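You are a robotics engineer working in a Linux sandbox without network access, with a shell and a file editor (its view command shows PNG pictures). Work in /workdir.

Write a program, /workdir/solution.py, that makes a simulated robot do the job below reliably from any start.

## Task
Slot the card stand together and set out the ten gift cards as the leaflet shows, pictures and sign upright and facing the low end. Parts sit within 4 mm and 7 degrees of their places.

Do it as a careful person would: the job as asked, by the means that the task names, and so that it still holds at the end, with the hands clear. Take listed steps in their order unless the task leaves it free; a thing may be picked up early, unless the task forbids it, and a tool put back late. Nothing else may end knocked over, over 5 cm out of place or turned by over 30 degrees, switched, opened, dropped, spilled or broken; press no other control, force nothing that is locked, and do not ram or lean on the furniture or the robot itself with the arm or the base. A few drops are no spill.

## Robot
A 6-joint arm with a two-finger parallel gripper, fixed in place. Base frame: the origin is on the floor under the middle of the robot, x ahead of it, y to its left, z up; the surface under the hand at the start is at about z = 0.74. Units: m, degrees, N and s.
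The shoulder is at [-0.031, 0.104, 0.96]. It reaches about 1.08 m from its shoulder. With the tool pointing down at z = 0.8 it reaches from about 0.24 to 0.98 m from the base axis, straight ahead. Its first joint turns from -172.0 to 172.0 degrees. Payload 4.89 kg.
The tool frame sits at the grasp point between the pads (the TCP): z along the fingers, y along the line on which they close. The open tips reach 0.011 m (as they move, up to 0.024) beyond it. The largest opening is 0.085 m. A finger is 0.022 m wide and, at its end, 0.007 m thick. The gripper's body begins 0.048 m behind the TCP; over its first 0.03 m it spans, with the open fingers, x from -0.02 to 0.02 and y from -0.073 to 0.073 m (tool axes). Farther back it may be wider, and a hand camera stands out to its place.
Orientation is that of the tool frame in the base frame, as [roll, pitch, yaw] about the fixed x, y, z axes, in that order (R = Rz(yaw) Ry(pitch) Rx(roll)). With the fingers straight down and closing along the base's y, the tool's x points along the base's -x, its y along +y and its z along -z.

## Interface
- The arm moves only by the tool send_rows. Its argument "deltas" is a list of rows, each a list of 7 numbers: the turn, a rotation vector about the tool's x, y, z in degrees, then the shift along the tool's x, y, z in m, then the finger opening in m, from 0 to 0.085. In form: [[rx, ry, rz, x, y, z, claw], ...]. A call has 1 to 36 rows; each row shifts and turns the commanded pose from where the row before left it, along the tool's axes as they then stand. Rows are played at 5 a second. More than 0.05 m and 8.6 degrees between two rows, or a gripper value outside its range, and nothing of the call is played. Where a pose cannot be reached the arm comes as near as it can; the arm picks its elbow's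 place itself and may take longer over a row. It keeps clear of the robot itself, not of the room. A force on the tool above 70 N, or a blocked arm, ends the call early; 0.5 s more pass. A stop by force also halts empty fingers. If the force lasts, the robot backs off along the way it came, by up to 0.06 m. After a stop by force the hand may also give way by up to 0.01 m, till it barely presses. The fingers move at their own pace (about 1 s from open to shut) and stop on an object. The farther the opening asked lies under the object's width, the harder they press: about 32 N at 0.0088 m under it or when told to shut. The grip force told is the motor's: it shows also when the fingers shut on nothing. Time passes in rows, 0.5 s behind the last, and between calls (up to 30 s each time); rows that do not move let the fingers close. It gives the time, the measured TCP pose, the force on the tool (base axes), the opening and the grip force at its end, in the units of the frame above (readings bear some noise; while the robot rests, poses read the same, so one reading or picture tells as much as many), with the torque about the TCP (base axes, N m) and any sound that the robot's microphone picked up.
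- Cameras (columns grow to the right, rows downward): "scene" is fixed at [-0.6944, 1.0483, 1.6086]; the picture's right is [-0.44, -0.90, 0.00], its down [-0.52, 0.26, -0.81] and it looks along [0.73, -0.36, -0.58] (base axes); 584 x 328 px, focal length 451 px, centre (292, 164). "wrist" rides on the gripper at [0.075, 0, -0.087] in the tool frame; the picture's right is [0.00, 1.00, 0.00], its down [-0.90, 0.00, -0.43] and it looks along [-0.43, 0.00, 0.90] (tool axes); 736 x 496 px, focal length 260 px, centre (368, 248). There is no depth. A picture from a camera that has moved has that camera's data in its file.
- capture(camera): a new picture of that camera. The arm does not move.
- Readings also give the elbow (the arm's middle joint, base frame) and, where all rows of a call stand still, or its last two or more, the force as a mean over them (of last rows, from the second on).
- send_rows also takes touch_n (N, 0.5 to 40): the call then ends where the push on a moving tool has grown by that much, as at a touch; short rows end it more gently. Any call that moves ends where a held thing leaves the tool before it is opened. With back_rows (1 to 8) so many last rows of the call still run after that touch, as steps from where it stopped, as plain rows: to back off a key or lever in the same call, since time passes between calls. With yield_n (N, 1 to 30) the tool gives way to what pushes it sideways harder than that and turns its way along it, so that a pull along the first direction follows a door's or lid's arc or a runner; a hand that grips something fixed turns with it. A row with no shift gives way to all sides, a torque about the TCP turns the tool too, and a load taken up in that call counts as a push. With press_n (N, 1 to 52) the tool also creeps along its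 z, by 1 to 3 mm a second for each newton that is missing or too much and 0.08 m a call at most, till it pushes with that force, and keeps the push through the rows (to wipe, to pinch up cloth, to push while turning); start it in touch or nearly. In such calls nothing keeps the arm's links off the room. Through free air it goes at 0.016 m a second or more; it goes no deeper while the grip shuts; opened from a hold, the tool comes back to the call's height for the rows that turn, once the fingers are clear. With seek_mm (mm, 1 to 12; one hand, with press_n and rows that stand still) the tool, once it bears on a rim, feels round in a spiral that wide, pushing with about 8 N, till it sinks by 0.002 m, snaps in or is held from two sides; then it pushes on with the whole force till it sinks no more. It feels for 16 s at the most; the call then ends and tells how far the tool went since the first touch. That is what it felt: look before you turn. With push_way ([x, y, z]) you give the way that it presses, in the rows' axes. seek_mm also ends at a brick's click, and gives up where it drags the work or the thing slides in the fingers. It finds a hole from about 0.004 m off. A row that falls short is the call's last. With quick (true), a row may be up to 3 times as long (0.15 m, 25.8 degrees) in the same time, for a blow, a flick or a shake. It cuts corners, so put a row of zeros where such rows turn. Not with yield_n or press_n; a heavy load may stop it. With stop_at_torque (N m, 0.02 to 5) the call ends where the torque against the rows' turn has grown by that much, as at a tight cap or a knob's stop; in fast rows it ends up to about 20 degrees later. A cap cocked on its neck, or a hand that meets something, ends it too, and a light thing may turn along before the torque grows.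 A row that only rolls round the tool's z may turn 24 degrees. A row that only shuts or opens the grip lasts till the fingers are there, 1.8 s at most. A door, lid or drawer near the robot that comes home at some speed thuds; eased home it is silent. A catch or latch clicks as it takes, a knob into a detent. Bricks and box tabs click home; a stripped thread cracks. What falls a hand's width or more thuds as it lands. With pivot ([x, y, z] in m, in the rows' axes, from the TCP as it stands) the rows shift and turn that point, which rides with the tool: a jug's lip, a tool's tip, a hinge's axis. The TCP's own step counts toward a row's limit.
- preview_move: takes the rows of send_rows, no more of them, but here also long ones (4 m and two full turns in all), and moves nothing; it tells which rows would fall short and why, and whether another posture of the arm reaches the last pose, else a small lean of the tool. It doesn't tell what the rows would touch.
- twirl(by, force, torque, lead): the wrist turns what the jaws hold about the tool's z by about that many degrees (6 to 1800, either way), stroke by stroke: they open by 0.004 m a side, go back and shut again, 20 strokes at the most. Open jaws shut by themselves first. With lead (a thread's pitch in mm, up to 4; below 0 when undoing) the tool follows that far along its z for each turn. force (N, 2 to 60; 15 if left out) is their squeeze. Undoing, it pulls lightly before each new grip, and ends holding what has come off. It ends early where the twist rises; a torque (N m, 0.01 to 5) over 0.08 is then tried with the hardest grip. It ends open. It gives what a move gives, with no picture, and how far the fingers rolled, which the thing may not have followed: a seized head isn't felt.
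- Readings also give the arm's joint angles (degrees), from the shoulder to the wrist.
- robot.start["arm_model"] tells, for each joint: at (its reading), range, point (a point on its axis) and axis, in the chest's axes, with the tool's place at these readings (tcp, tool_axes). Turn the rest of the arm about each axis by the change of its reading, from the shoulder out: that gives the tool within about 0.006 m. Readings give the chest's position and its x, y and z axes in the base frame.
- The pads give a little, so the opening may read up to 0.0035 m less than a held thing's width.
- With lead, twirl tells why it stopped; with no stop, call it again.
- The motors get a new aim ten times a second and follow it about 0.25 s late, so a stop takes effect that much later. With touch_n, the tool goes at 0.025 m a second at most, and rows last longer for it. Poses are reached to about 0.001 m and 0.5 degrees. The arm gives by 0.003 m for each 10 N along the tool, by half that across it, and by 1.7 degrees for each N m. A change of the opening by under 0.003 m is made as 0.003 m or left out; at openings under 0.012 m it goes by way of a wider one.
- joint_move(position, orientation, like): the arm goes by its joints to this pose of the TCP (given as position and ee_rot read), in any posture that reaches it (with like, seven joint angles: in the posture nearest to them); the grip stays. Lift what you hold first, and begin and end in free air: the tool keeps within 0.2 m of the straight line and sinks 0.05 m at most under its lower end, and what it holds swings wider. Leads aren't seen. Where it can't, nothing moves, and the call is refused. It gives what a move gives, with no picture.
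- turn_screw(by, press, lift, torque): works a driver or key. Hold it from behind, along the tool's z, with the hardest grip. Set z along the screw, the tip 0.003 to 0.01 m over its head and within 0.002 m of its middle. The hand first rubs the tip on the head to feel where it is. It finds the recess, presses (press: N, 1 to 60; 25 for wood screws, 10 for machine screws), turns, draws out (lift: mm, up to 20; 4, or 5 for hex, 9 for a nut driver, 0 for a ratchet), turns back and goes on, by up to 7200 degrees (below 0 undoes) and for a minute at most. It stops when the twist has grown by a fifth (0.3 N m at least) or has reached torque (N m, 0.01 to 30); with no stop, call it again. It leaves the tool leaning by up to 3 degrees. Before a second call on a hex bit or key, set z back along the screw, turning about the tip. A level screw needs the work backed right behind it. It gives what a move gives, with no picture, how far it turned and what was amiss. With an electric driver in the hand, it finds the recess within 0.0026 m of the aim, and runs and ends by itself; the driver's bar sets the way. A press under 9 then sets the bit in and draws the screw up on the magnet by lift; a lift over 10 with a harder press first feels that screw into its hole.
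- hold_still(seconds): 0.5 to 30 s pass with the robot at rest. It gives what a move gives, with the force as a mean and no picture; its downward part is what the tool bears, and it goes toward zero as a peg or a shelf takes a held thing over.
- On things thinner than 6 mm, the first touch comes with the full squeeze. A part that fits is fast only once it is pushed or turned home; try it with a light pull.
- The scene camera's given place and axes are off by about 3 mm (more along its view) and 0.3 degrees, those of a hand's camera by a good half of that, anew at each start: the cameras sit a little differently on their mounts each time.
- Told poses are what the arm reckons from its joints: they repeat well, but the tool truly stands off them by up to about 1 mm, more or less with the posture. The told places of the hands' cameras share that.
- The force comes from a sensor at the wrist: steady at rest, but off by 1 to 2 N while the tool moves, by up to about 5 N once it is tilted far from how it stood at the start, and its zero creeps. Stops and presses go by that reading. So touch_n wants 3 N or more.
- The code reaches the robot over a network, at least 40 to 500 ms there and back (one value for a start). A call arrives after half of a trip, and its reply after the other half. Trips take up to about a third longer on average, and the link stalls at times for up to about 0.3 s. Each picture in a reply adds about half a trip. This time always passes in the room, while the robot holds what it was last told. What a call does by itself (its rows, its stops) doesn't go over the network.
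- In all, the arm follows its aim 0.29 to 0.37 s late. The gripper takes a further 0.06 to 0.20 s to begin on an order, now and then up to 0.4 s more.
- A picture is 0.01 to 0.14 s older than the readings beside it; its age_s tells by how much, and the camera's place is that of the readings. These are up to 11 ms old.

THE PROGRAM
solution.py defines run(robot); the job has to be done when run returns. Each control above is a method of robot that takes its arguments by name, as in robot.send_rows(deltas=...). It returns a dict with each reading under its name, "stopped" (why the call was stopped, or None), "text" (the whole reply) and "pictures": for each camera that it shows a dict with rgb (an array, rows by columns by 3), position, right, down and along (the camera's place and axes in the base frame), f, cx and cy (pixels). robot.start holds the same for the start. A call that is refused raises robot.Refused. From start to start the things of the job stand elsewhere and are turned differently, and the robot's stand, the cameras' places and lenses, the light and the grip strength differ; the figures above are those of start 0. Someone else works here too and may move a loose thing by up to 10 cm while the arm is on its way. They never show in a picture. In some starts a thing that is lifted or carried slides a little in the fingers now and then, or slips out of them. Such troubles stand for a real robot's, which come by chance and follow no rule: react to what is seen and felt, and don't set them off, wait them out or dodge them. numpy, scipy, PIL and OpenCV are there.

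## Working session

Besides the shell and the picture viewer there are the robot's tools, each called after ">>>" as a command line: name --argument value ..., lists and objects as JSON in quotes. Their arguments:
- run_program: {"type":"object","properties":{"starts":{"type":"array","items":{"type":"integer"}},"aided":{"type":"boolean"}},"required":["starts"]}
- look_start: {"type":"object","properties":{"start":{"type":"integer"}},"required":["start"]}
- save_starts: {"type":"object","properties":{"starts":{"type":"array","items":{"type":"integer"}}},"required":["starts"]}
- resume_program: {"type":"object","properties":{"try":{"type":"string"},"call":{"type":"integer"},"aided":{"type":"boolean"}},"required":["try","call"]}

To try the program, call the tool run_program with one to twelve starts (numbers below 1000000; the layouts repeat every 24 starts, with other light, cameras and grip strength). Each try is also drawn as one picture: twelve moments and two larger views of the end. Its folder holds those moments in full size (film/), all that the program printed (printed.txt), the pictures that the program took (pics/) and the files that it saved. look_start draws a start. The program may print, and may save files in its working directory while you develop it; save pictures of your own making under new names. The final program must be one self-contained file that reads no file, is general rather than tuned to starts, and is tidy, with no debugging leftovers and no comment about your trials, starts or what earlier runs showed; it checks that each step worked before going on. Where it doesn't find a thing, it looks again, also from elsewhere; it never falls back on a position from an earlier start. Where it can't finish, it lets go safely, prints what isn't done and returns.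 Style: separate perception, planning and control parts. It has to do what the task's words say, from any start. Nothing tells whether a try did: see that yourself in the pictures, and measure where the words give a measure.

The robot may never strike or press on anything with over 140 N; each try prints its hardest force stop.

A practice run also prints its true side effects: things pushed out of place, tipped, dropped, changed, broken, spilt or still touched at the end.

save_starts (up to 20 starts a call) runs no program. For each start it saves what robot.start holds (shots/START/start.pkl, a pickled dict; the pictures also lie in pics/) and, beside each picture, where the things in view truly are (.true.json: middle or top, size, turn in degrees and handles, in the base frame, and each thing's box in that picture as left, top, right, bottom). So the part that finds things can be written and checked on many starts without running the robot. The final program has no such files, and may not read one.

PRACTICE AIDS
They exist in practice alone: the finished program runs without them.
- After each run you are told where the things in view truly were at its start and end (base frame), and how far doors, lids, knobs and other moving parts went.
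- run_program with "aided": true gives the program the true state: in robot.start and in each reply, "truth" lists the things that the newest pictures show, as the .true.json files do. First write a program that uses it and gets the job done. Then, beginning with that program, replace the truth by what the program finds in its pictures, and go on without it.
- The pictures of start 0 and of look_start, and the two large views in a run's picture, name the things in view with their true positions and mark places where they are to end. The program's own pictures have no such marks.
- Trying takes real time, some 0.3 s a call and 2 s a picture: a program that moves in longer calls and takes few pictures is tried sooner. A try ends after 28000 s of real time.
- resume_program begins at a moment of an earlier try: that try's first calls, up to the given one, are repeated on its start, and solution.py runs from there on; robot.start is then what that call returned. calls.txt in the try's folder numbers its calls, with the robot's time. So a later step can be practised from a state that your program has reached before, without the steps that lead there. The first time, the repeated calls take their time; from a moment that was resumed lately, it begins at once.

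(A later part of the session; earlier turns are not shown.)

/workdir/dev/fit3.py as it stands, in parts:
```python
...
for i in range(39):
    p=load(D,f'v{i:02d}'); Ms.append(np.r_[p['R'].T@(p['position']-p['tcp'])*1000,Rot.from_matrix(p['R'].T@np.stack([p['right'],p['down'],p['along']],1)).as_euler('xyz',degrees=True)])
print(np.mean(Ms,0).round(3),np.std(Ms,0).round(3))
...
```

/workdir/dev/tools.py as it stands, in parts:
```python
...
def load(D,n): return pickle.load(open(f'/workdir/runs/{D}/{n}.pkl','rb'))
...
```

View /workdir/view/a.png

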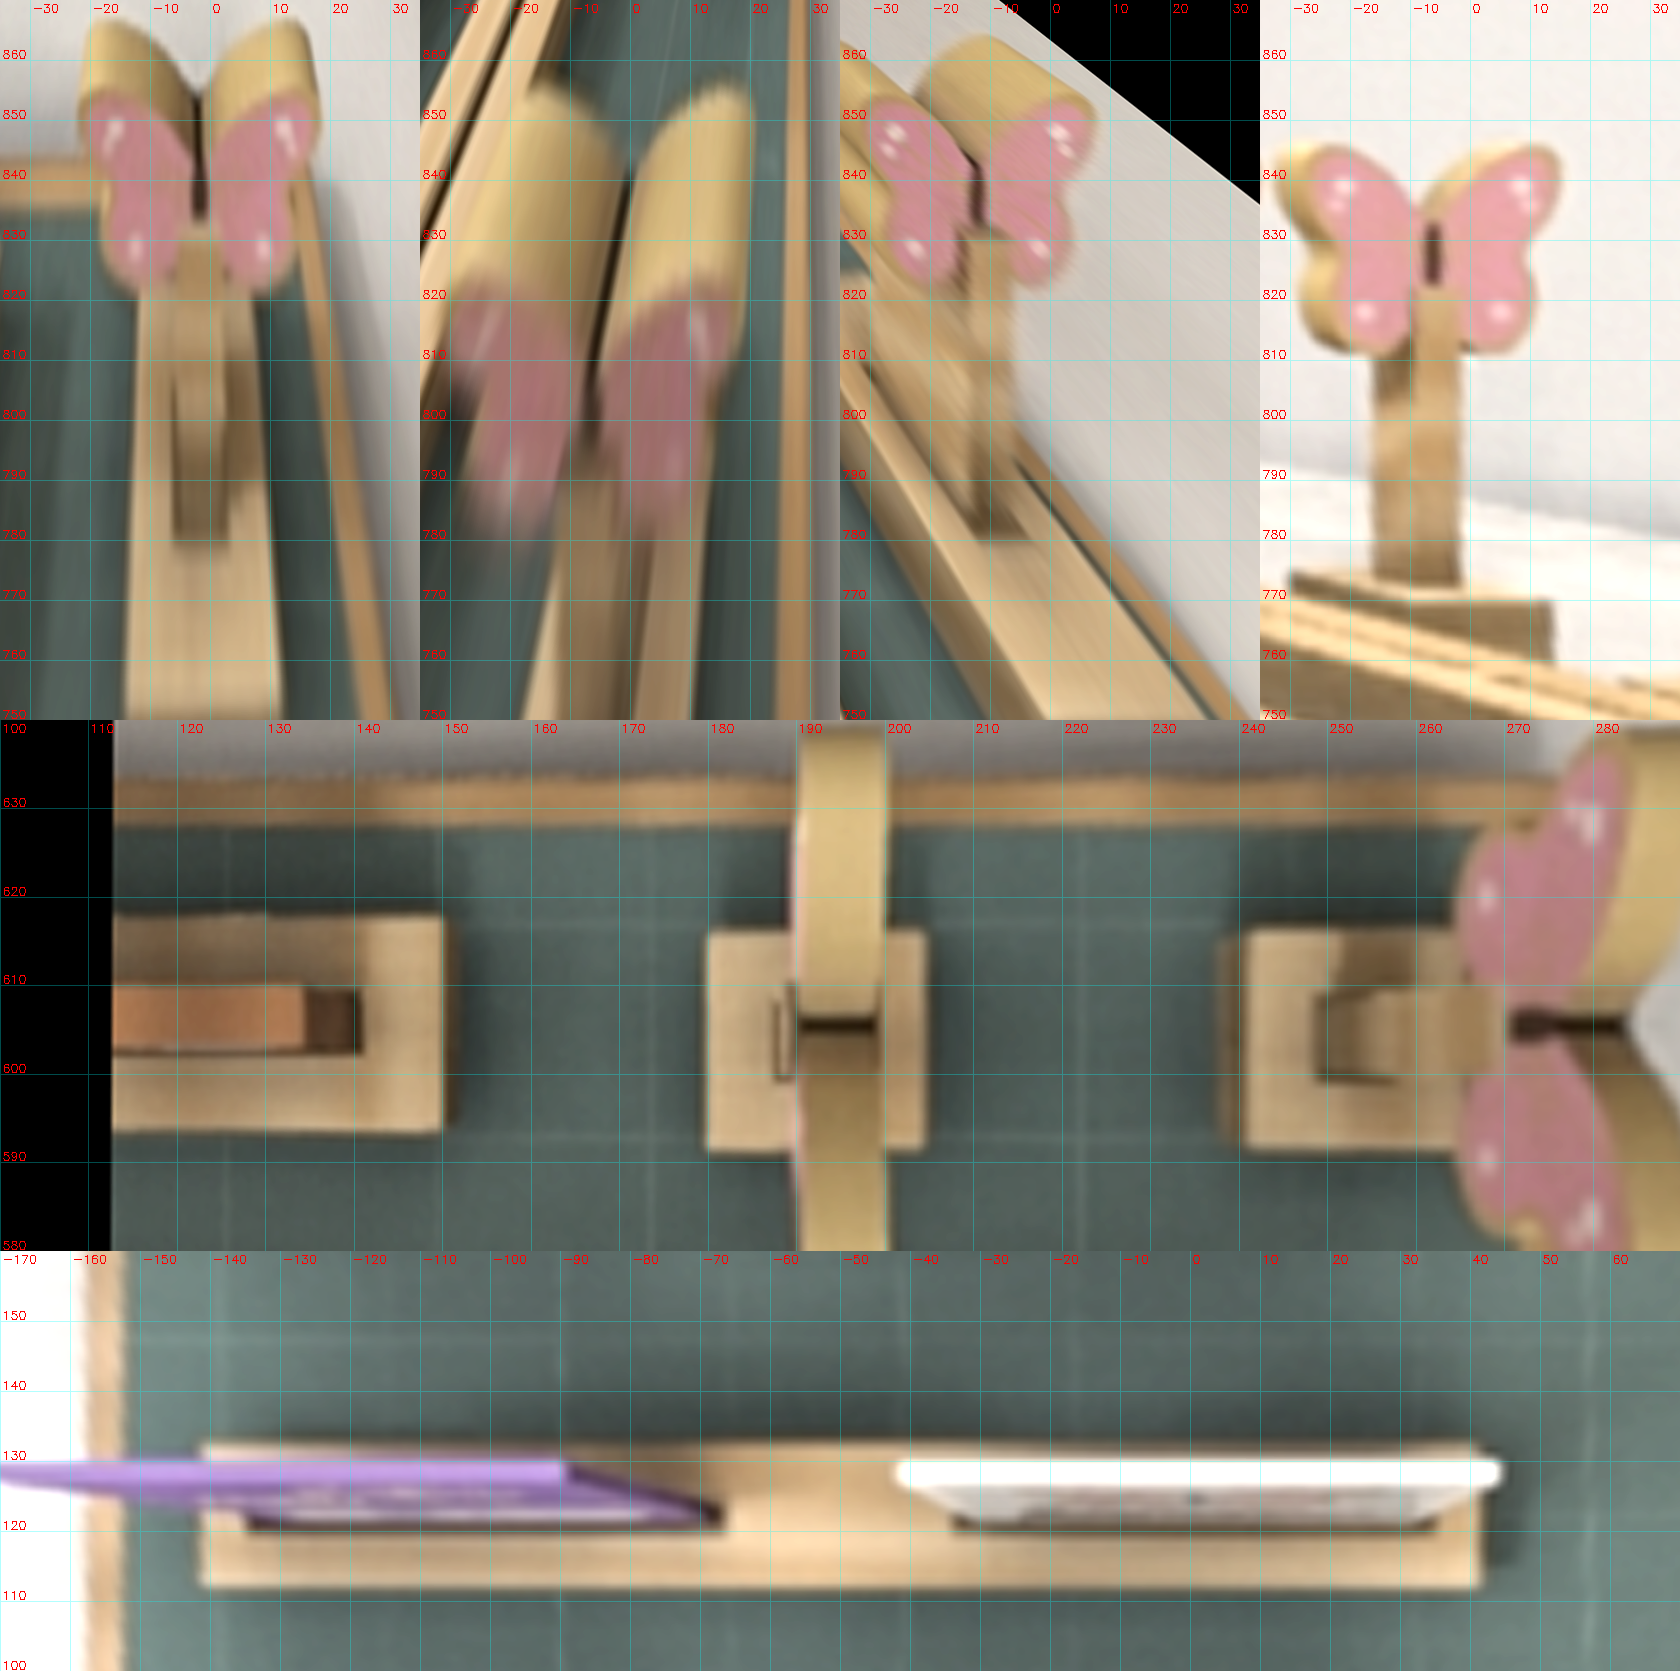

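```bash
mkdir -p /workdir/src; cd /workdir/src; df -h /workdir | tail -1
cat > m1_geometry.py <<'E'
"""Builds the gift card stand of the leaflet and fills it.

Lengths are in mm and angles in degrees; a pose is a 4 x 4 matrix.  The kit's frame has its origin
on the middle of the base board's top, x to the right and y toward the stand's high end.
"""
import itertools

import cv2
import numpy as np
from scipy.ndimage import gaussian_filter1d, map_coordinates
from scipy.spatial.transform import Rotation

# ======================================================================================
# Geometry
# ======================================================================================

X, Y, Z = np.eye(3)


def pose_of(rotation=np.eye(3), position=(0, 0, 0)):
    pose = np.eye(4)
    pose[:3, :3], pose[:3, 3] = rotation, position
    return pose


def shift(x=0.0, y=0.0, z=0.0):
    return pose_of(position=(x, y, z))


def turn(axis, angle):
    return twist(np.r_[0, 0, 0, axis * angle])


def twist(step):
    """The pose of six numbers: a shift and a rotation vector."""
    return pose_of(cv2.Rodrigues(np.radians(np.asarray(step[3:], float)))[0], step[:3])


def twist_of(pose):
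    return np.r_[pose[:3, 3], Rotation.from_matrix(pose[:3, :3]).as_rotvec(degrees=True)]


def inverse(pose):
    return pose_of(pose[:3, :3].T, -pose[:3, :3].T @ pose[:3, 3])


def apply(pose, points):
    return np.asarray(points, float) @ pose[:3, :3].T + pose[:3, 3]


def difference(reference, pose):
    """Where a pose stands in the frame of another, as a shift and a rotation vector."""
    return twist_of(inverse(reference) @ pose)


def heading(pose):
    return np.degrees(np.arctan2(pose[1, 0], pose[0, 0]))


def wrap(angle):
    return (angle + 180.0) % 360.0 - 180.0


def box(x, y, z):
    """An axis-parallel box from its three ranges, as its lowest and highest corner."""
    return np.sort(np.array([x, y, z], float), axis=1).T


def hidden(eye, points, solids):
    """Which points are behind one of the solids (pairs of a pose and its boxes), seen from eye."""
    covered = np.zeros(len(points), bool)
    for pose, boxes in solids:
        local = inverse(pose)
        origin = apply(local, eye)
        ray = (apply(local, points) - origin)[:, None, :] + 1e-9
        near, far = (boxes[:, 0] + 0.1 - origin) / ray, (boxes[:, 1] - 0.1 - origin) / ray
        enter, leave = np.minimum(near, far).max(2), np.maximum(near, far).min(2)
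        covered |= ((enter < leave) & (enter < 1) & (leave > 0)).any(1)
    return covered


def clearance(points, solids):
    """The least distance from the points to the solids; below zero inside one."""
    least = np.inf
    for pose, boxes in solids:
        local = apply(inverse(pose), points)[:, None, :]
        outside = np.maximum(boxes[:, 0] - local, local - boxes[:, 1])
        distance = np.linalg.norm(np.maximum(outside, 0), axis=2) + np.minimum(outside.max(2), 0)
        least = min(least, distance.min())
    return least


def skin(solids, spacing):
    """Points all over the faces of the solids."""
    points = []
    for pose, boxes in solids:
        for low, high in boxes:
            ticks = [np.linspace(a, b, int(np.ceil((b - a) / spacing)) + 1) for a, b in zip(low, high)]
            grid = np.stack(np.meshgrid(*ticks), -1).reshape(-1, 3)
            points.append(apply(pose, grid[((grid == low) | (grid == high)).any(1)]))
    return np.concatenate(points)


E
cat > m2_kit.py <<'E'
# ======================================================================================
# The kit: its parts, its tray and its leaflet
# ======================================================================================

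class Shape:
    """A rigid body: boxes that fill it, and the edges by which it is recognised.

    An edge is (start, end, inward, contrast).  Inward points into the face that the edge bounds;
    contrast is 1 where that face is the brighter side, -1 where it is darker, 0 if either.
    """

    def __init__(self, boxes, edges=()):
        self.boxes = np.array(boxes, float)
        self.start, self.end, self.inward, self.contrast = (
            np.array([edge[i] for edge in edges], float) for i in range(4))


def outline(corners, normal, contrast):
    """The edges of a face whose corners run anticlockwise about its normal."""
    corners = np.array(corners, float)
    return [(a, b, np.cross(normal, b - a) / np.linalg.norm(b - a), contrast)
            for a, b in zip(corners, np.roll(corners, -1, axis=0))]


def rectangle(x, y, z, length, width, contrast):
    corners = [(x + i * length / 2, y + j * width / 2, z) for i, j in ((-1, -1), (1, -1), (1, 1), (-1, 1))]
    return outline(corners, Z, contrast)


def plate_edges(profile, thickness):
    """The edges of a plate that stands in the x-z plane."""
    front = [(x, -thickness / 2, z) for x, z in profile]
    back = [(x, thickness / 2, z) for x, z in profile]
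    across = [(a, b, Z, 0) for a, b in zip(front, back)]
    return outline(front, -Y, 0) + outline(back[::-1], Y, 0) + across


def plain_plate(width, thickness, height):
    profile = [(-width / 2, 0), (width / 2, 0), (width / 2, height), (-width / 2, height)]
    return Shape([box((-width / 2, width / 2), (-thickness / 2, thickness / 2), (0, height))],
                 plate_edges(profile, thickness))


PLATE = 6.0                         # thickness of the sides and the sign
SIDE_X, SIDE_Y, SIGN_Y = 100.0, 11.0, -74.0     # the board's slots
TAB_LENGTH, TAB_DEPTH = 90.0, 8.5
STEPS = ((-47.0, 18.0), (0.0, 60.0), (47.0, 102.0))     # middle and height of each step
NOTCH_WIDTH, NOTCH_DEPTH = 25.0, 6.0                    # in each step
RAIL_LENGTH, RAIL_WIDTH, RAIL_HEIGHT, RAIL_NOTCH = 286.0, 24.0, 20.0, 5.0
SLOT_PITCH, SLOT_LENGTH, SLOT_MOUTH, SLOT_DEPTH = 69.0, 66.0, 5.5, 10.0
SOCKET_X, SOCKET_WIDTH, SOCKET_DEPTH = 127.0, 8.8, 10.0
CARD_WIDTH, CARD_THICKNESS, CARD_HEIGHT = 64.0, 2.2, 89.0
SIGN_LENGTH, SIGN_HEIGHT, SIGN_DEPTH = 160.0, 34.0, 9.0
STEM, TOPPER_HEIGHT = 7.8, 87.0
MAT_Z, TABLE_Z = -12.0, -27.0
MAT_X, MAT_Y = (-394.0, 394.0), (-204.0, 86.0)
SURFACE_HEIGHT = 740.0              # the table's top in the base frame, roughly


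def board_shape():
    edges = rectangle(0, 0, 0, 250, 172, 1) + rectangle(0, SIGN_Y, 0, 161.3, 7.2, -1)
    for x in (-SIDE_X, SIDE_X):
        edges += rectangle(x, SIDE_Y, 0, 7.1, 91.3, -1)
    return Shape([box((-125, 125), (-86, 86), (MAT_Z, 0))], edges)


def side_shape():
    """Origin in the middle of the shoulder over the tab, x toward the high end."""
    ends, half = (-70.0, -23.3, 23.3, 70.0), PLATE / 2
    boxes = [box((-TAB_LENGTH / 2, TAB_LENGTH / 2), (-half, half), (-TAB_DEPTH, 1))]
    top = []
    for (middle, height), low, high in zip(STEPS, ends, ends[1:]):
        left, right, floor = middle - NOTCH_WIDTH / 2, middle + NOTCH_WIDTH / 2, height - NOTCH_DEPTH
        top += [(low, height), (left, height), (left, floor), (right, floor), (right, height), (high, height)]
        boxes += [box((low, ends[-1]), (-half, half), (0, floor)), box((low, left), (-half, half), (0, height)),
                  box((right, ends[-1]), (-half, half), (0, height))]
    tab = TAB_LENGTH / 2
    bottom = [(ends[0], 0), (-tab, 0), (-tab, -TAB_DEPTH), (tab, -TAB_DEPTH), (tab, 0), (ends[-1], 0)]
    return Shape(boxes, plate_edges(bottom + top[::-1], PLATE))


def slot_places(count):
    return (np.arange(count) - (count - 1) / 2) * SLOT_PITCH


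def rail_shape(slots, sockets):
    """Origin in the middle of the top face, x along the rail."""
    edges = rectangle(0, 0, 0, RAIL_LENGTH, RAIL_WIDTH, 1)
    for x in slot_places(slots):
        edges += rectangle(x, 0, 0, SLOT_LENGTH, SLOT_MOUTH, -1)
    for x in (-SOCKET_X, SOCKET_X) if sockets else ():
        edges += rectangle(x, 0, 0, SOCKET_WIDTH, SOCKET_WIDTH, -1)
    half_length, half_width = RAIL_LENGTH / 2, RAIL_WIDTH / 2
    return Shape([box((-half_length, half_length), (-half_width, half_width), (-RAIL_HEIGHT, 0))], edges)


BOARD, SIDE = board_shape(), side_shape()
CARD = plain_plate(CARD_WIDTH, CARD_THICKNESS, CARD_HEIGHT)
SIGN = plain_plate(SIGN_LENGTH, PLATE, SIGN_HEIGHT)
RAILS = {"socket rail": rail_shape(3, True), "four slot rail": rail_shape(4, False),
         "three slot rail": rail_shape(3, False)}

# The tray's holders, as the poses of the parts that stand in them.
SIDE_HOLDERS = (shift(-88, -164.5, 0), shift(88, -164.5, 0) @ turn(Z, 180))
CARD_HOLDERS = tuple(shift(x, -183 + 62 * row, -9) for x in (-235.5, -335.5) for row in range(5))
TOPPER_HOLDERS = (shift(368.3, 11, -9), shift(368.3, 72, -9))
SIGN_HOLDER = shift(370, -121.7, -9) @ turn(Z, -90)
TRAY = Shape(
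    [box((MAT_X[0] - 6, MAT_X[1] + 6), (MAT_Y[0] - 6, MAT_Y[1] + 6), (TABLE_Z, MAT_Z)),
     box((-135, 135), (-20, 20), (MAT_Z, -2)), box((-20, 20), (-96, 96), (MAT_Z, -2)),
     box((358, 382), (-210, -32), (MAT_Z, 0))]
    + [box((x - 54, x + 54), (-177, -152), (MAT_Z, 0)) for x in (-88, 88)]
    + [box((-378, -193), (y - 10, y + 10), (MAT_Z, 0)) for y in range(-183, 66, 62)]
    + [box((356, 381), (y - 12.5, y + 12.5), (MAT_Z, 0)) for y in (11, 72)])

# The leaflet's steps 3 to 8: the rails from the top step down, and their cards from left to right.
LEAFLET = (("socket rail", ("red", "black", "white")),
           ("four slot rail", ("blue", "purple", "orange", "teal")),
           ("three slot rail", ("pink", "green", "yellow")))


# ======================================================================================
# The gripper
# ======================================================================================

FINGERS_DOWN = turn(X, 180)


def tip_reach(opening):
    """How far the finger tips stand beyond the TCP."""
    return np.sqrt(57.5 ** 2 - (opening / 2 - 5.5) ** 2) - 33.3


def link(start, end, half_width, radius):
    """A bar of the finger linkage between two joints (y, z)."""
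    run = np.subtract(end, start)
    pose = shift(0, *start) @ turn(X, np.degrees(np.arctan2(run[1], run[0])))
    return pose, box((-half_width, half_width), (-radius, np.linalg.norm(run) + radius), (-radius, radius))[None]


def gripper_solids(tool, opening):
    face, tip = opening / 2, tip_reach(opening)
    swing = np.arcsin((face - 5.5) / 57.5)
    elbow = (30.6 + 31.7 * np.cos(0.58 - swing), -83.5 + 31.7 * np.sin(0.58 - swing))
    finger = [(np.eye(4), np.array([box((-11, 11), (face, face + 7.5), (tip - 38, tip)),
                                    box((-8, 8), (face, face + 14), (tip - 48, tip - 6))])),
              link((face + 7.5, tip - 44), (13, -77), 19.5, 6.5),
              link((face + 25.5, tip - 51), elbow, 14, 5.5), link(elbow, (30, -83), 8, 8)]
    solids = [(tool @ turn(Z, angle) @ pose, boxes) for angle in (0, 180) for pose, boxes in finger]
    return solids + [(tool, np.array([box((-20, 20), (-24, 24), (-70, -48)), box((-38, 38), (-42, 42), (-240, -66))]))]


CAMERA_HOUSING = box((38, 100), (-22, 22), (-125, -75))[None]


E
cat > m3_perception.py <<'E'
# ======================================================================================
# Perception: cameras and the fitting of shapes to pictures
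# ======================================================================================

LINEAR_LIGHT = (np.arange(256, dtype=np.float32) / 255) ** 2.2


class View:
    """A picture with its camera's pose; for the hand's camera also the tool's pose and opening."""

    def __init__(self, picture, tool=None, opening=None):
        self.rgb = np.ascontiguousarray(picture["rgb"][..., :3], np.uint8)
        axes = np.stack([picture["right"], picture["down"], picture["along"]], axis=1)
        self.camera = pose_of(Rotation.from_matrix(axes).as_matrix(), np.array(picture["position"]) * 1000)
        self.focal, self.centre = picture["f"], np.array([picture["cx"], picture["cy"]]) - 0.5
        self.tool, self.opening = tool, opening

    def project(self, points, camera=None):
        """The pixels and depths of points of the base frame."""
        local = apply(inverse(self.camera if camera is None else camera), points)
        depth = local[..., 2]
        return self.focal * local[..., :2] / np.maximum(depth, 1.0)[..., None] + self.centre, depth

    def shows(self, points, solids=(), margin=6):
        """Which points lie in the picture, with neither the gripper nor the solids in front."""
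        pixels, depth = self.project(points)
        seen = (depth > 20) & (pixels > margin).all(-1) & (pixels < 2 * self.centre - margin).all(-1)
        solids = list(solids)
        if self.tool is not None:
            padding = np.array([[-1.5], [1.5]])
            solids += [(pose, boxes + padding) for pose, boxes in gripper_solids(self.tool, self.opening)]
        seen[seen] = ~hidden(self.camera[:3, 3], points[seen], solids)
        return seen

    def colours(self, pixels):
        """The picture between its pixels, in linear light."""
        light = LINEAR_LIGHT[self.rgb]
        where = [pixels[..., 1], pixels[..., 0]]
        return np.stack([map_coordinates(light[..., c], where, order=1, mode="nearest") for c in range(3)], -1)

    def plan(self, frame, x_range, y_range, cell):
        """The picture redrawn on the x-y plane of a frame, and which of its cells are in sight."""
        x, y = np.meshgrid(np.arange(*x_range, cell), np.arange(*y_range, cell))
        points = apply(frame, np.stack([x, y, np.zeros_like(x)], -1))
        pixels = self.project(points)[0].astype(np.float32)
        image = cv2.remap(self.rgb, pixels[..., 0], pixels[..., 1], cv2.INTER_LINEAR).astype(np.float32)
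        coarse = points[::4, ::4]
        seen = self.shows(coarse.reshape(-1, 3), margin=2).reshape(coarse.shape[:2]).astype(np.uint8)
        seen = cv2.resize(cv2.erode(seen, np.ones((3, 3))), None, fx=4, fy=4, interpolation=cv2.INTER_NEAREST)
        return image, seen[:x.shape[0], :x.shape[1]] > 0


class EdgeMarks:
    """Points along those edges of a shape that a view should show."""

    def __init__(self, view, shape, pose, solids, spacing=6.0):
        length = np.linalg.norm(shape.end - shape.start, axis=1)
        depth = np.maximum(view.project(apply(pose, (shape.start + shape.end) / 2))[1], 80)
        counts = np.maximum(np.round(length * view.focal / depth / spacing), 1).astype(int)
        edge = np.repeat(np.arange(len(counts)), counts)
        share = np.concatenate([(np.arange(n) + 0.5) / n for n in counts])
        run = (shape.end - shape.start)[edge] / length[edge, None]
        points = shape.start[edge] + run * (share * length[edge])[:, None]
        pixels = view.project(apply(pose, points))[0]
        along = view.project(apply(pose, points + run))[0] - pixels
        scale = np.linalg.norm(along, axis=1) + 1e-9
        across = np.stack([along[:, 1], -along[:, 0]], 1) / scale[:, None]
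        inward = view.project(apply(pose, points + shape.inward[edge]))[0] - pixels
        across *= np.where((across * inward).sum(1) < 0, -1, 1)[:, None]
        keep = np.minimum(share, 1 - share) * length[edge] * scale > 1.5
        keep &= view.shows(apply(pose, points), [*solids, (pose, shape.boxes)])
        self.view, self.edge, self.points, self.pixels = view, edge[keep], points[keep], pixels[keep]
        self.across, self.contrast = across[keep], shape.contrast[edge][keep]

    def match(self, reach):
        """Finds, within reach pixels across each edge, the step in the picture that it belongs to."""
        offsets = np.arange(-reach - 2, reach + 2.01, 0.25)
        along = self.across[:, ::-1] * (1, -1)
        probes = (self.pixels[:, None, None] + self.across[:, None, None] * offsets[:, None, None]
                  + along[:, None, None] * np.array([-1.0, 0.0, 1.0])[:, None])
        profile = self.view.colours(probes).mean(2)
        slope = gaussian_filter1d(profile, 2.5, axis=1, order=1) * 4
        steepness = np.linalg.norm(slope, axis=2)
        steepness *= self.contrast[:, None] * slope[..., 0] >= 0
        level = np.linalg.norm(gaussian_filter1d(profile, 4, axis=1), axis=2)
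        strength = (steepness / (level + 0.03))[:, 1:-1]
        peak = (steepness[:, 1:-1] >= steepness[:, :-2]) & (steepness[:, 1:-1] > steepness[:, 2:])
        peak &= (np.abs(offsets[1:-1]) <= reach) & (strength > 0.05)
        merit = peak * np.sqrt(strength) * np.exp(-0.5 * (offsets[1:-1] / (0.7 * reach)) ** 2)
        best, rows = merit.argmax(1) + 1, np.arange(len(merit))
        before, at, after = (steepness[rows, best + i] for i in (-1, 0, 1))
        offset = offsets[best] + 0.125 * (before - after) / np.minimum(before - 2 * at + after, -1e-9)
        self.found = merit.any(1)
        self.target = self.pixels + self.across * np.where(self.found, offset, 0)[:, None]
        return self

    def misfit(self, pose, camera=None):
        """How far, in pixels, each point of the shape at this pose is from its matched step."""
        pixels = self.view.project(apply(pose, self.points), camera)[0]
        return np.where(self.found, ((pixels - self.target) * self.across).sum(1), 9.0)


def robust_solve(misfit, start, spread, tolerance):
    """Gauss-Newton on pixel misfits, with a prior of the given spread around zero on each unknown."""
    values, noise = np.array(start, float), 0.5
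    for _ in range(6):
        residual = misfit(values)
        jacobian = np.stack([(misfit(values + 0.01 * e) - residual) / 0.01 for e in np.eye(len(values))], 1)
        weighted = jacobian.T / (1 + (residual / tolerance) ** 2) / noise ** 2
        normal = weighted @ jacobian + np.diag(1 / spread ** 2)
        values -= np.linalg.solve(normal, weighted @ residual + values / spread ** 2)
    return values


class Fit:
    """A shape's pose as found in pictures, with the share of its edge points that bear it out."""

    def __init__(self, pose, marks):
        self.pose, self.marks = pose, marks
        agree = np.concatenate([np.abs(m.misfit(pose)) < 0.9 for m in marks])
        self.count = len(agree)
        self.support = agree.mean() if self.count >= 8 else 0.0


def fit_shape(views, shape, guess, spread, solids=(), reaches=(5, 3, 2, 2), start=None, pivot=(0, 0, 0)):
    """Moves a shape from the guess (or from start) until its edges lie on those of the pictures.

    spread tells how far off the guess may be, along and about the shape's axes through pivot.
    """
    base, back = guess @ shift(*pivot), shift(*-np.array(pivot, float))
    values = np.zeros(6) if start is None else difference(base, start @ shift(*pivot))
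    for reach in reaches:
        marks = [EdgeMarks(view, shape, base @ twist(values) @ back, solids).match(reach) for view in views]
        values = robust_solve(lambda v: np.concatenate([m.misfit(base @ twist(v) @ back) for m in marks]),
                              values, np.array(spread, float), reach / 5)
    return Fit(base @ twist(values) @ back, marks)


def search_shape(view, shape, guess, moves, solids=(), blur=1.2):
    """Of the poses guess @ move, the one at which the shape's edges meet the most contrast."""
    marks = EdgeMarks(view, shape, guess, solids, spacing=8.0)
    if len(marks.points) < 8:
        return guess
    image = cv2.GaussianBlur(np.log(view.rgb + np.float32(25)), (0, 0), blur)
    slope_x, slope_y = (cv2.Sobel(image, cv2.CV_32F, i, 1 - i) * blur / 8 for i in (1, 0))
    scores = []
    for move in moves:
        pixels = view.project(apply(guess @ move, marks.points))[0]
        column, row = np.clip(np.round(pixels), 0, 2 * view.centre - 1).astype(int).T
        slope = slope_x[row, column] * marks.across[:, :1] + slope_y[row, column] * marks.across[:, 1:]
        steepness = np.linalg.norm(slope, axis=1) * (marks.contrast * slope[:, 0] >= 0)
        scores.append(np.mean(steepness / (steepness + 0.12)))
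    return guess @ moves[int(np.argmax(scores))]


def grid_of_moves(pivot=(0, 0, 0), **ranges):
    """All combinations of shifts x, y, z and turns rx, ry, rz, each given as (limit, step)."""
    ticks = [np.arange(-ranges[k][0], ranges[k][0] + 1e-6, ranges[k][1]) if k in ranges else [0.0]
             for k in ("x", "y", "z", "rx", "ry", "rz")]
    there = shift(*pivot)
    back = inverse(there)
    return [there @ twist(step) @ back for step in itertools.product(*ticks)]


def calibrate(views, board, solids):
    """The board's pose and the error of the hand camera's mount, from views at several angles."""
    told = [view.camera for view in views]
    spread = np.array([20, 20, 20, 0.02, 0.02, 5, 1.5, 1.5, 2.0, 0.2, 0.2, 0.2])
    values = np.zeros(12)
    for reach in (7, 5, 3, 2, 2):
        marks = [EdgeMarks(view, BOARD, board @ twist(values[:6]), solids).match(reach) for view in views]

        def misfit(v):
            return np.concatenate([m.misfit(board @ twist(v[:6]), camera @ twist(v[6:]))
                                   for m, camera in zip(marks, told)])

        values = robust_solve(misfit, values, spread, reach / 5)
        for view, camera in zip(views, told):
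            view.camera = camera @ twist(values[6:])
    return Fit(board @ twist(values[:6]), marks), twist(values[6:])


# ======================================================================================
# Perception: finding things without a good guess
# ======================================================================================

def match_turned(image, template, anchor, angles):
    """Correlates an image with a template at each angle: the best score and angle of each cell.

    anchor is the template's cell (column, row) that the result refers to.
    """
    radius = int(np.hypot(*np.maximum(anchor, np.subtract(template.shape[::-1], anchor)))) + 1
    best, best_angle = np.full(image.shape, -np.inf, np.float32), np.zeros(image.shape)
    for angle in angles:
        matrix = cv2.getRotationMatrix2D(tuple(map(float, anchor)), -float(angle), 1.0)
        matrix[:, 2] += radius - np.array(anchor)
        kernel = cv2.warpAffine(template, matrix, (2 * radius + 1, 2 * radius + 1))
        score = cv2.filter2D(image, -1, kernel, borderType=cv2.BORDER_CONSTANT)
        best_angle[score > best] = angle
        best = np.maximum(best, score)
    return best, best_angle


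def white_of(view):
    """The colour of white in a picture: that of its bright, nearly grey parts."""
    colours = view.rgb[::3, ::3].reshape(-1, 3).astype(np.float32) + 1
    greyish = colours[(colours.min(1) > 0.78 * colours.max(1)) & (colours.min(1) > 70)]
    if len(greyish) < 200:
        return np.full(3, np.percentile(colours, 90))
    return np.median(greyish[greyish.sum(1) >= np.percentile(greyish.sum(1), 40)], axis=0)


def find_tray(views):
    """The kit's frame, roughly, from the green mat with the board on it; and how well it matches."""
    cell, extent = 6.0, (-1200.0, 1200.0)
    level = shift(z=SURFACE_HEIGHT - TABLE_Z + MAT_Z)
    votes, counts = 0.0, 0.0
    for view in views:
        image, seen = view.plan(level, extent, extent, cell)
        red, green, blue = np.moveaxis(image / white_of(view) + 0.02, -1, 0)
        mat = (green > 1.08 * red) & (blue < 1.08 * green) & (blue > 0.95 * red) & (green > 0.2)
        votes, counts = votes + np.where(mat, 1.0, -0.2) * seen, counts + seen
    x, y = np.meshgrid(np.arange(-450, 451, cell), np.arange(-258, 145, cell))
    on_mat = (x > MAT_X[0]) & (x < MAT_X[1]) & (y > MAT_Y[0]) & (y < MAT_Y[1])
    on_board = (np.abs(x) < 125) & (np.abs(y) < 86)
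    template = np.where(on_board, -2.0, np.where(on_mat, 1.0, -1.0)).astype(np.float32)
    template = (template - template.mean()) / (on_mat & ~on_board).sum()
    image = (votes / np.maximum(counts, 1)).astype(np.float32)
    score, angle = match_turned(image, template, (450 / cell, 258 / cell), np.arange(0, 360, 3))
    row, column = np.unravel_index(score.argmax(), score.shape)
    origin = shift(extent[0] + column * cell, extent[0] + row * cell, SURFACE_HEIGHT - TABLE_Z)
    return origin @ turn(Z, angle[row, column]), score.max()


def find_board(view, guess):
    coarse = search_shape(view, BOARD, guess, grid_of_moves(x=(36, 4), y=(36, 4), rz=(6, 1.5)), blur=2.5)
    return fit_shape([view], BOARD, coarse, (10, 10, 10, 0.05, 0.05, 3), reaches=(8, 5, 3, 2))


E
cat m1*.py m2*.py m3*.py > ../dev/core.py; cd ../dev; cat > t_tray.py <<'E'
from core import *
import pickle,json,time
def truekit(s):
    for t in json.load(open(f'../shots/{s}/pics/000_scene.true.json'))['things']:
        if t['name']=='blue gift card': return shift(t['centre'][0]*1000,t['centre'][1]*1000,767)@turn(Z,t['yaw'])@shift(235.5,181.2,0)
for s in range(24):
    d=pickle.load(open(f'../shots/{s}/start.pkl','rb'))
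    tool=pose_of(Rotation.from_euler('xyz',d['ee_rot'],degrees=True).as_matrix(),np.array(d['position'])*1000)
    V=[View(d['pictures']['scene']),View(d['pictures']['wrist'],tool,85)]
    t=time.time(); out=[]
    for vs in (V,V[:1],V[1:]):
        k,sc=find_tray(vs); out.append((difference(truekit(s),k)[[0,1,5]].round(0).tolist(),round(float(sc),2)))
    print(s,out,white_of(V[0]),round(time.time()-t,1))
E
python3 t_tray.py
```

```text
/dev/vda        252G  1.6G   80G   2% /
0 [([1.0, -7.0, -0.0], 0.45), ([1.0, -7.0, -0.0], 0.39), ([-8.0, 1.0, -3.0], 0.34)] [196. 190. 188.] 2.2
1 [([-3.0, -11.0, -0.0], 0.48), ([-7.0, -7.0, -0.0], 0.56), ([-3.0, -11.0, -0.0], 0.22)] [181. 177. 165.] 2.2
2 [([13.0, -3.0, -0.0], 0.45), ([13.0, -3.0, -0.0], 0.36), ([1.0, -7.0, -3.0], 0.49)] [213. 210. 205.] 2.3
3 [([6.0, -10.0, -0.0], 0.45), ([6.0, -10.0, -0.0], 0.36), ([2.0, -6.0, -3.0], 0.43)] [145. 146. 140.] 2.2
4 [([-0.0, -4.0, -0.0], 0.49), ([-0.0, -4.0, -0.0], 0.35), ([-12.0, -10.0, -0.0], 0.52)] [213. 202. 187.] 2.3
5 [([4.0, -3.0, -0.0], 0.55), ([4.0, -3.0, -0.0], 0.49), ([-5.0, 22.0, -6.0], 0.32)] [223. 214. 194.] 2.4
6 [([1.0, 1.0, -0.0], 0.42), ([1.0, 1.0, -0.0], 0.37), ([-8.0, -7.0, -0.0], 0.47)] [196. 180. 168.] 2.3
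7 [([-6.0, -14.0, -0.0], 0.55), ([-6.0, -14.0, -0.0], 0.55), ([-2.0, -10.0, -0.0], 0.25)] [162. 160. 153.] 2.2
8 [([-1.0, -7.0, -0.0], 0.43), ([-1.0, -7.0, -0.0], 0.33), ([-1.0, 1.0, -3.0], 0.41)] [178. 170. 157.] 2.2
9 [([2.0, -7.0, -0.0], 0.44), ([2.0, -7.0, -0.0], 0.49), ([-2.0, -11.0, -0.0], 0.34)] [184. 184. 179.] 2.2
10 [([1.0, -7.0, -0.0], 0.43), ([-8.0, -7.0, -0.0], 0.36), ([5.0, -3.0, -3.0], 0.37)] [177. 181. 176.] 2.2
11 [([-4.0, -11.0, -0.0], 0.38), ([-0.0, -7.0, -0.0], 0.36), ([-4.0, -11.0, -0.0], 0.24)] [148. 145. 143.] 2.2
12 [([-2.0, -10.0, -0.0], 0.47), ([-6.0, -6.0, -0.0], 0.46), ([-91.0, -311.0, 159.0], 0.2)] [230. 214. 200.] 1.9
13 [([-9.0, -16.0, -0.0], 0.45), ([-9.0, -16.0, -0.0], 0.37), ([-1.0, 1.0, -3.0], 0.36)] [190. 188. 177.] 2.0
14 [([-4.0, -2.0, -0.0], 0.48), ([-9.0, 2.0, -0.0], 0.36), ([-4.0, -2.0, -3.0], 0.46)] [195. 197. 191.] 2.0
15 [([-9.0, -7.0, -0.0], 0.5), ([-9.0, -7.0, -0.0], 0.43), ([-4.0, -2.0, -3.0], 0.45)] [221. 223. 216.] 2.2
16 [([-4.0, -4.0, 3.0], 0.45), ([-4.0, -4.0, 3.0], 0.4), ([-4.0, -4.0, -3.0], 0.36)] [185. 183. 177.] 2.2
17 [([-0.0, -15.0, -0.0], 0.49), ([6.0, -15.0, -0.0], 0.46), ([-6.0, -63.0, -0.0], 0.23)] [180. 175. 174.] 2.2
18 [([-1.0, 1.0, 3.0], 0.49), ([-1.0, 1.0, 3.0], 0.52), ([-9.0, 1.0, 3.0], 0.39)] [205. 216. 215.] 2.3
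19 [([-2.0, -8.0, -0.0], 0.5), ([-8.0, -8.0, -0.0], 0.57), ([-2.0, -8.0, -0.0], 0.24)] [160. 156. 141.] 2.2
20 [([-6.0, -10.0, -0.0], 0.42), ([-6.0, -10.0, -0.0], 0.34), ([6.0, -10.0, -0.0], 0.45)] [159. 160. 155.] 2.1
21 [([-1.0, -16.0, -0.0], 0.41), ([-1.0, -16.0, -0.0], 0.36), ([-13.0, -3.0, -3.0], 0.35)] [197. 193. 184.] 2.1
22 [([1.0, -9.0, -0.0], 0.62), ([1.0, -9.0, -0.0], 0.56), ([285.0, 216.0, 72.0], 0.22)] [175. 171. 163.] 2.3
23 [([-4.0, -3.0, -0.0], 0.53), ([-4.0, -3.0, -0.0], 0.47), ([493.0, -67.0, -12.0], 0.27)] [196. 182. 171.] 2.3
```

```bash
cd /workdir/src
cat > m4_planning.py <<'E'
# ======================================================================================
# Planning: reach, paths and grasps
# ======================================================================================

class Kinematics:
    """The arm's joints, from the model that the robot tells at the start."""

    def __init__(self, start):
        model, chest = start["arm_model"], np.array(start["chest position"]) * 1000
        used = [i for i, axis in enumerate(model["axis"]) if np.any(axis)]
        self.at, self.range = np.array(model["at"])[used], np.array(model["range"])[used]
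        self.axes = [np.array(model["axis"][i]) / np.linalg.norm(model["axis"][i]) for i in used]
        self.points = np.array(model["point"])[used] * 1000 + chest
        axes = Rotation.from_euler("xyz", start["ee_rot"], degrees=True).as_matrix()
        self.tool = pose_of(axes, np.array(model["tcp"]) * 1000 + chest)

    def azimuth(self, pose):
        x, y = pose[:2, 3] - self.points[0, :2]
        return np.degrees(np.arctan2(y, x))

    def roll(self, pose):
        """About what the last joint reads with the fingers pointing down at this pose."""
        return wrap(self.azimuth(pose) - 10 + 180 - heading(pose))

    def joints(self, target):
        """The joint angles that reach the target with the elbow up, or None."""
        angles = np.array([self.azimuth(target) - 10, 30, 80, 110, 90, self.roll(target)])
        for _ in range(30):
            pose, axes, points = np.eye(4), [], []
            for axis, point, angle in zip(self.axes, self.points, angles - self.at):
                axes.append(pose[:3, :3] @ axis)
                points.append(apply(pose, point))
                pose = pose @ shift(*point) @ turn(axis, angle) @ shift(*-point)
            pose = pose @ self.tool
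            lever = 300.0
            spin = Rotation.from_matrix(target[:3, :3] @ pose[:3, :3].T).as_rotvec()
            error = np.r_[target[:3, 3] - pose[:3, 3], spin * lever]
            if np.linalg.norm(error) < 0.5:
                return angles
            jacobian = np.hstack([np.cross(axes, pose[:3, 3] - np.array(points)), np.array(axes) * lever]).T
            step = np.degrees(np.linalg.solve(jacobian.T @ jacobian + 100 * np.eye(6), jacobian.T @ error))
            angles = angles + step * min(1.0, 20 / np.abs(step).max())
        return None

    def reaches(self, pose):
        """Whether the pose is reached with a bent elbow and no joint near its end."""
        angles = self.joints(pose)
        return (angles is not None and angles[2] > 22
                and np.all(angles > self.range[:, 0] + 8) and np.all(angles < self.range[:, 1] - 8))

    def line(self, start, end, step, angle):
        """Poses along a straight line, turning the way round that the last joint allows."""
        swing = wrap(self.azimuth(end) - self.azimuth(start)) - (self.roll(end) - self.roll(start))
        if abs(wrap(heading(end) - heading(start))) < 20 and abs(swing) < 90:
            swing = 0.0
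        rest = twist_of(inverse(start) @ turn(Z, -swing) @ end)[3:]
        travel = end[:3, 3] - start[:3, 3]
        count = max(1, int(np.ceil(max(np.linalg.norm(travel) / step, (abs(swing) + np.linalg.norm(rest)) / angle) - 1e-6)))
        return [pose_of((turn(Z, swing * s) @ start @ twist(np.r_[0, 0, 0, rest * s]))[:3, :3], start[:3, 3] + travel * s)
                for s in np.arange(1, count + 1) / count]


def grasp_pose(x, z, opening, facing=0.0, lean=0.0):
    """The tool's pose in a part's frame with the finger tips at (x, z), closing along its y.

    facing 0 puts the camera toward the part's +x, 180 toward -x; lean tips the hand toward +x.
    """
    return shift(x, 0, z) @ turn(Y, lean) @ turn(Z, facing) @ FINGERS_DOWN @ shift(z=-tip_reach(opening))


def raised(pose, height):
    return shift(z=height) @ pose


E
cat > m5_control.py <<'E'
# ======================================================================================
# Control
# ======================================================================================

class Setback(Exception):
    """A step did not go as planned."""


class Arm:
    """Absolute moves, the grip, forces and pictures, on top of the robot's relative rows."""

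    def __init__(self, robot):
        self.robot, self.kinematics = robot, Kinematics(robot.start)
        self.take_readings(robot.start)
        self.aim, self.claw = self.pose.copy(), min(self.opening, 85.0)
        self.mount_error, self.mounts = np.eye(4), []

    def take_readings(self, reply):
        axes = Rotation.from_euler("xyz", reply["ee_rot"], degrees=True).as_matrix()
        self.pose = pose_of(axes, np.array(reply["position"]) * 1000)
        self.force, self.torque = np.array(reply["wrist_force"], float), np.array(reply["torque"], float)
        self.opening, self.squeeze = reply["grip_width"] * 1000, reply["grip_force"]

    def play(self, poses, rest=0, **options):
        """Sends poses as rows, then rests for so many rows; returns why the arm stopped, if it did."""
        poses = [*poses, *[None] * rest]
        for first in range(0, len(poses), 36):
            rows = []
            for pose in poses[first:first + 36]:
                step = np.zeros(6) if pose is None else difference(self.aim, pose)
                step = np.r_[step[:3].round(1), step[3:].round(2)]
                self.aim = self.aim @ twist(step)
                rows.append([*step[3:].tolist(), *(step[:3] / 1000).round(4).tolist(), round(self.claw / 1000, 4)])
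            reply = self.robot.send_rows(deltas=rows, **options)
            self.take_readings(reply)
            if reply["stopped"]:
                self.aim = self.pose.copy()
                return reply["stopped"]
        return None

    def path(self, *targets, step=40.0, angle=8.0):
        """Straight lines through the targets, with a pause at each corner."""
        poses, start = [], self.aim
        for target in targets:
            poses += [start] * bool(poses) + self.kinematics.line(start, target, step, angle)
            start = target
        return poses

    def move(self, *targets, step=40.0, angle=8.0, rest=1):
        """A move through free air; the aim is kept in step with where the tool really went."""
        stopped = self.play(self.path(*targets, step=step, angle=angle), rest)
        if stopped:
            raise Setback(f"the arm was stopped: {stopped}")
        error = difference(self.aim, self.pose)
        astray = np.linalg.norm(error[:3]) > 1.5 or np.linalg.norm(error[3:]) > 0.8
        self.aim = self.aim @ twist(error * (1.0 if astray else 0.15))

    def push(self, target, step=1.0, **options):
        """A slow move that may meet something."""
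        return self.play(self.path(target, step=step, angle=0.5 * step), rest=3, **options)

    def grip(self, opening):
        self.claw = float(opening)
        self.play([], rest=1)

    def view_of(self, picture):
        view = View(picture, opening=self.opening)
        self.mounts.append(twist_of(inverse(self.pose) @ view.camera))
        view.tool = view.camera @ inverse(twist(np.mean(self.mounts, axis=0)))
        view.camera = view.camera @ self.mount_error
        return view

    def look(self):
        reply = self.robot.capture(camera="wrist")
        self.take_readings(reply)
        return self.view_of(reply["pictures"]["wrist"])

    def look_from_afar(self):
        return View(self.robot.capture(camera="scene")["pictures"]["scene"])


E
cat > ../dev/hooks.py <<'E'

# ---- development hooks (not part of the final program) ----
import pickle as _pk, time as _time
np.set_printoptions(precision=2, suppress=True, linewidth=200)
_LOG = {'views': [], 'fits': [], 'calls': []}
_ROBOT = [None]
def _shape_name(shape):
    for k, v in list(globals().items()):
        if v is shape: return k
    for k, v in RAILS.items():
        if v is shape: return k
    return '?'
_view_init = View.__init__
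def _vi(self, picture, *a, **k):
    _view_init(self, picture, *a, **k)
    self.index = len(_LOG['views']); self.call = len(_LOG['calls']); _LOG['views'].append(self)
    cv2.imwrite(f'v{self.index:03d}.png', self.rgb[..., ::-1])
View.__init__ = _vi
_fit_shape = fit_shape
def fit_shape(views, shape, guess, spread, solids=(), **k):
    f = _fit_shape(views, shape, guess, spread, solids, **k)
    _LOG['fits'].append(dict(views=[v.index for v in views], shape=_shape_name(shape), guess=guess, spread=spread, solids=list(solids), k=k, pose=f.pose, support=f.support))
    print(f"   fit#{len(_LOG['fits'])-1} {_shape_name(shape)} v{[v.index for v in views]} d={difference(guess, f.pose)} sup={f.support:.2f} n={f.count}")
    return f
class _Spy:
    def __init__(s, r): s.r = r; s.start = r.start; s.Refused = r.Refused
    def __getattr__(s, name):
        def call(**k):
            out = getattr(s.r, name)(**k)
            _LOG['calls'].append((name, k, {a: b for a, b in out.items() if a != 'pictures'}))
            if out.get('stopped') or 'sound' in out.get('text', '') or 'heard' in out.get('text', ''):
                print('   call', len(_LOG['calls']), 'stopped:', out.get('stopped'), [l for l in out['text'].split('\n') if 'sound' in l or 'heard' in l])
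            if out.get('truth'): _LOG['truth'] = out['truth']
            return out
        return call
def ncall(): return len(_LOG['calls'])
def truth(name, kit):
    out = []
    t = _LOG.get('truth') or []
    for t in (t['things'] if isinstance(t, dict) else t):
        if name in t['name']: out.append((apply(inverse(kit), np.array(t['centre']) * 1000).round(1).tolist(), round(float(wrap(t['yaw'] - heading(kit))), 1), t['tilt']))
    return out
_run = run
def run(robot):
    t0 = _time.time()
    try: _run(_Spy(robot))
    finally:
        _LOG['views'] = [{k: v for k, v in view.__dict__.items() if k in ('camera', 'focal', 'centre', 'tool', 'opening', 'index', 'call')} for view in _LOG['views']]
        _pk.dump(_LOG, open('log.pkl', 'wb'))
        print('calls', ncall(), 'views', len(_LOG['views']), 'real', round(_time.time() - t0)); print('.' * 1500)
E
cat > ../dev/exp1.py <<'E'
def hand_at(kit,x,y,z,facing=-90,tilt=0): return kit@shift(x,y,z)@turn(Z,facing)@FINGERS_DOWN@turn(Y,tilt)
def startup(robot):
    arm=Arm(robot)
    views=[View(robot.start['pictures']['scene']),arm.view_of(robot.start['pictures']['wrist'])]
    kit,sc=find_tray(views)
    arm.claw=30
    arm.move(hand_at(kit,0,-30,260),rest=2); over=arm.look()
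    f=find_board(over,kit); kit=f.pose
    views=[over]
    for a in ((-30,0,150,0,0),(0,30,130,-90,20),(0,20,160,-90,-12),(30,0,150,180,0)):
        arm.move(hand_at(kit,*a),rest=2); views.append(arm.look())
    sol=[(kit@h,SIDE.boxes) for h in SIDE_HOLDERS]
    f,arm.mount_error=calibrate(views,kit,sol); kit=f.pose
    print('kit',twist_of(kit),'mount',twist_of(arm.mount_error),f.support,'nominal',np.mean(arm.mounts,0),np.std(arm.mounts,0))
    return arm,kit,views
def run(robot):
    arm,kit,views=startup(robot)
    K=inverse(kit); things={'tray':(kit,TRAY.boxes),'board':(kit,BOARD.boxes)}
    def state(tag,grip,seat,f0=0):
        print(f'{ncall()} {tag}: part',difference(seat,arm.pose@grip),'aim',difference(seat,arm.aim@grip)[:3],'F',seat[:3,:3].T@(arm.force-f0),'T',seat[:3,:3].T@arm.torque,'w',round(arm.opening,1))
    sides=[]
    for h,x in zip(SIDE_HOLDERS,(-100,100)):
        pose=kit@h; g=grasp_pose(-3,36,6,180)
        arm.move(raised(pose@g,130)); arm.move(raised(pose@g,32),rest=2); v=arm.look()
        f=fit_shape([v],SIDE,pose,(1,1,.3,3,.3,1),things.values()); pose=f.pose; print(truth('side',kit))
        upright=kit@h@shift(difference(kit@h,pose)[0])
        arm.move(upright@g,step=15); state('pre',inverse(g),upright)
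        arm.grip(0); arm.play([],rest=2); state('shut',inverse(g),upright)
        grip=inverse(arm.pose)@upright; grip=inverse(g)@shift(*(difference(inverse(g),grip)[:3]*(1,0,1)))
        arm.move(raised(arm.aim,15),step=4,rest=2); v=arm.look()
        f=fit_shape([v],SIDE,v.tool@grip,(2,.5,2,.5,2,.5),things.values(),pivot=(0,0,45)); grip=inverse(v.tool)@f.pose; print(truth('side',kit),arm.opening,arm.squeeze)
        seat=kit@shift(x,SIDE_Y,0)@turn(Z,90)
        arm.move(raised(arm.aim,110),raised(seat@inverse(grip),125),raised(seat@inverse(grip),16),rest=2); v=arm.look()
        f=fit_shape([v],SIDE,v.tool@grip,(2,.5,2,.5,2,.5),things.values(),pivot=(0,0,45)); grip=inverse(v.tool)@f.pose; print(truth('side',kit))
        b=fit_shape([v],BOARD,kit,(.5,.5,.5,.05,.05,.1),[(f.pose,SIDE.boxes)]+[s for k,s in things.items() if k!='board']).pose
        seat=b@shift(x,SIDE_Y,0)@turn(Z,90)
        arm.move(raised(seat@inverse(grip),10.5),step=3,rest=3); state('above',grip,seat); f0=arm.force.copy()
        for dy,dx in ((0,0),(.7,0),(-.7,0),(0,.8),(0,-.8),(1.4,0),(-1.4,0)):
            s2=seat@shift(dx,dy,0)
            if dx or dy: arm.push(raised(s2@inverse(grip),10.5),step=2); state('retry',grip,seat,f0)
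            arm.push(raised(s2@inverse(grip),6.5)); state('probe',grip,seat,f0)
            if (arm.force-f0)[2]<2.5: break
        for z in (3,1,0,-1): arm.push(raised(s2@inverse(grip),z)); state(f'z{z}',grip,seat,f0)
        arm.grip(20); state('open',grip,seat,f0)
        arm.move(raised(arm.aim,32),step=8,rest=2); v=arm.look()
        f=fit_shape([v],SIDE,seat,(1,1,.3,3,.3,1),things.values()); print(truth('side',kit)); sides.append(f.pose)
        things[f'side{x}']=(f.pose,SIDE.boxes)
        arm.move(raised(arm.aim,100))
    V=[]
    for a in ((-100,70,140,-90),(100,70,140,-90),(25,30,150,0),(-25,30,150,180)):
        arm.move(hand_at(kit,*a),rest=2); V.append(arm.look())
    for s in sides:
        for v in V: print(difference(kit,fit_shape([v],SIDE,s,(1,1,.3,3,.3,1),[(kit,BOARD.boxes)]).pose))
    arm.move(hand_at(kit,0,-60,200))
    T0=arm.aim.copy()
    for ax in (X,Y):
        for a in (0,.15,.3,.45,.6,.75,.9,1.05,1.2,0):
            arm.play([T0@turn(ax,a)],rest=2); print(a,difference(T0,arm.pose),twist_of(arm.pose@inverse(T0))[3:])
E
cat > ../build.sh <<'E'
#!/bin/bash
# usage: build.sh [tail files...]
cd /workdir; cat src/m[1-5]*.py > dev/core.py; cat dev/core.py "$@" > solution.py; python3 -m py_compile solution.py
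E
chmod +x ../build.sh; cd ..; ./build.sh dev/exp1.py dev/hooks.py
```

```text
(no output)
```

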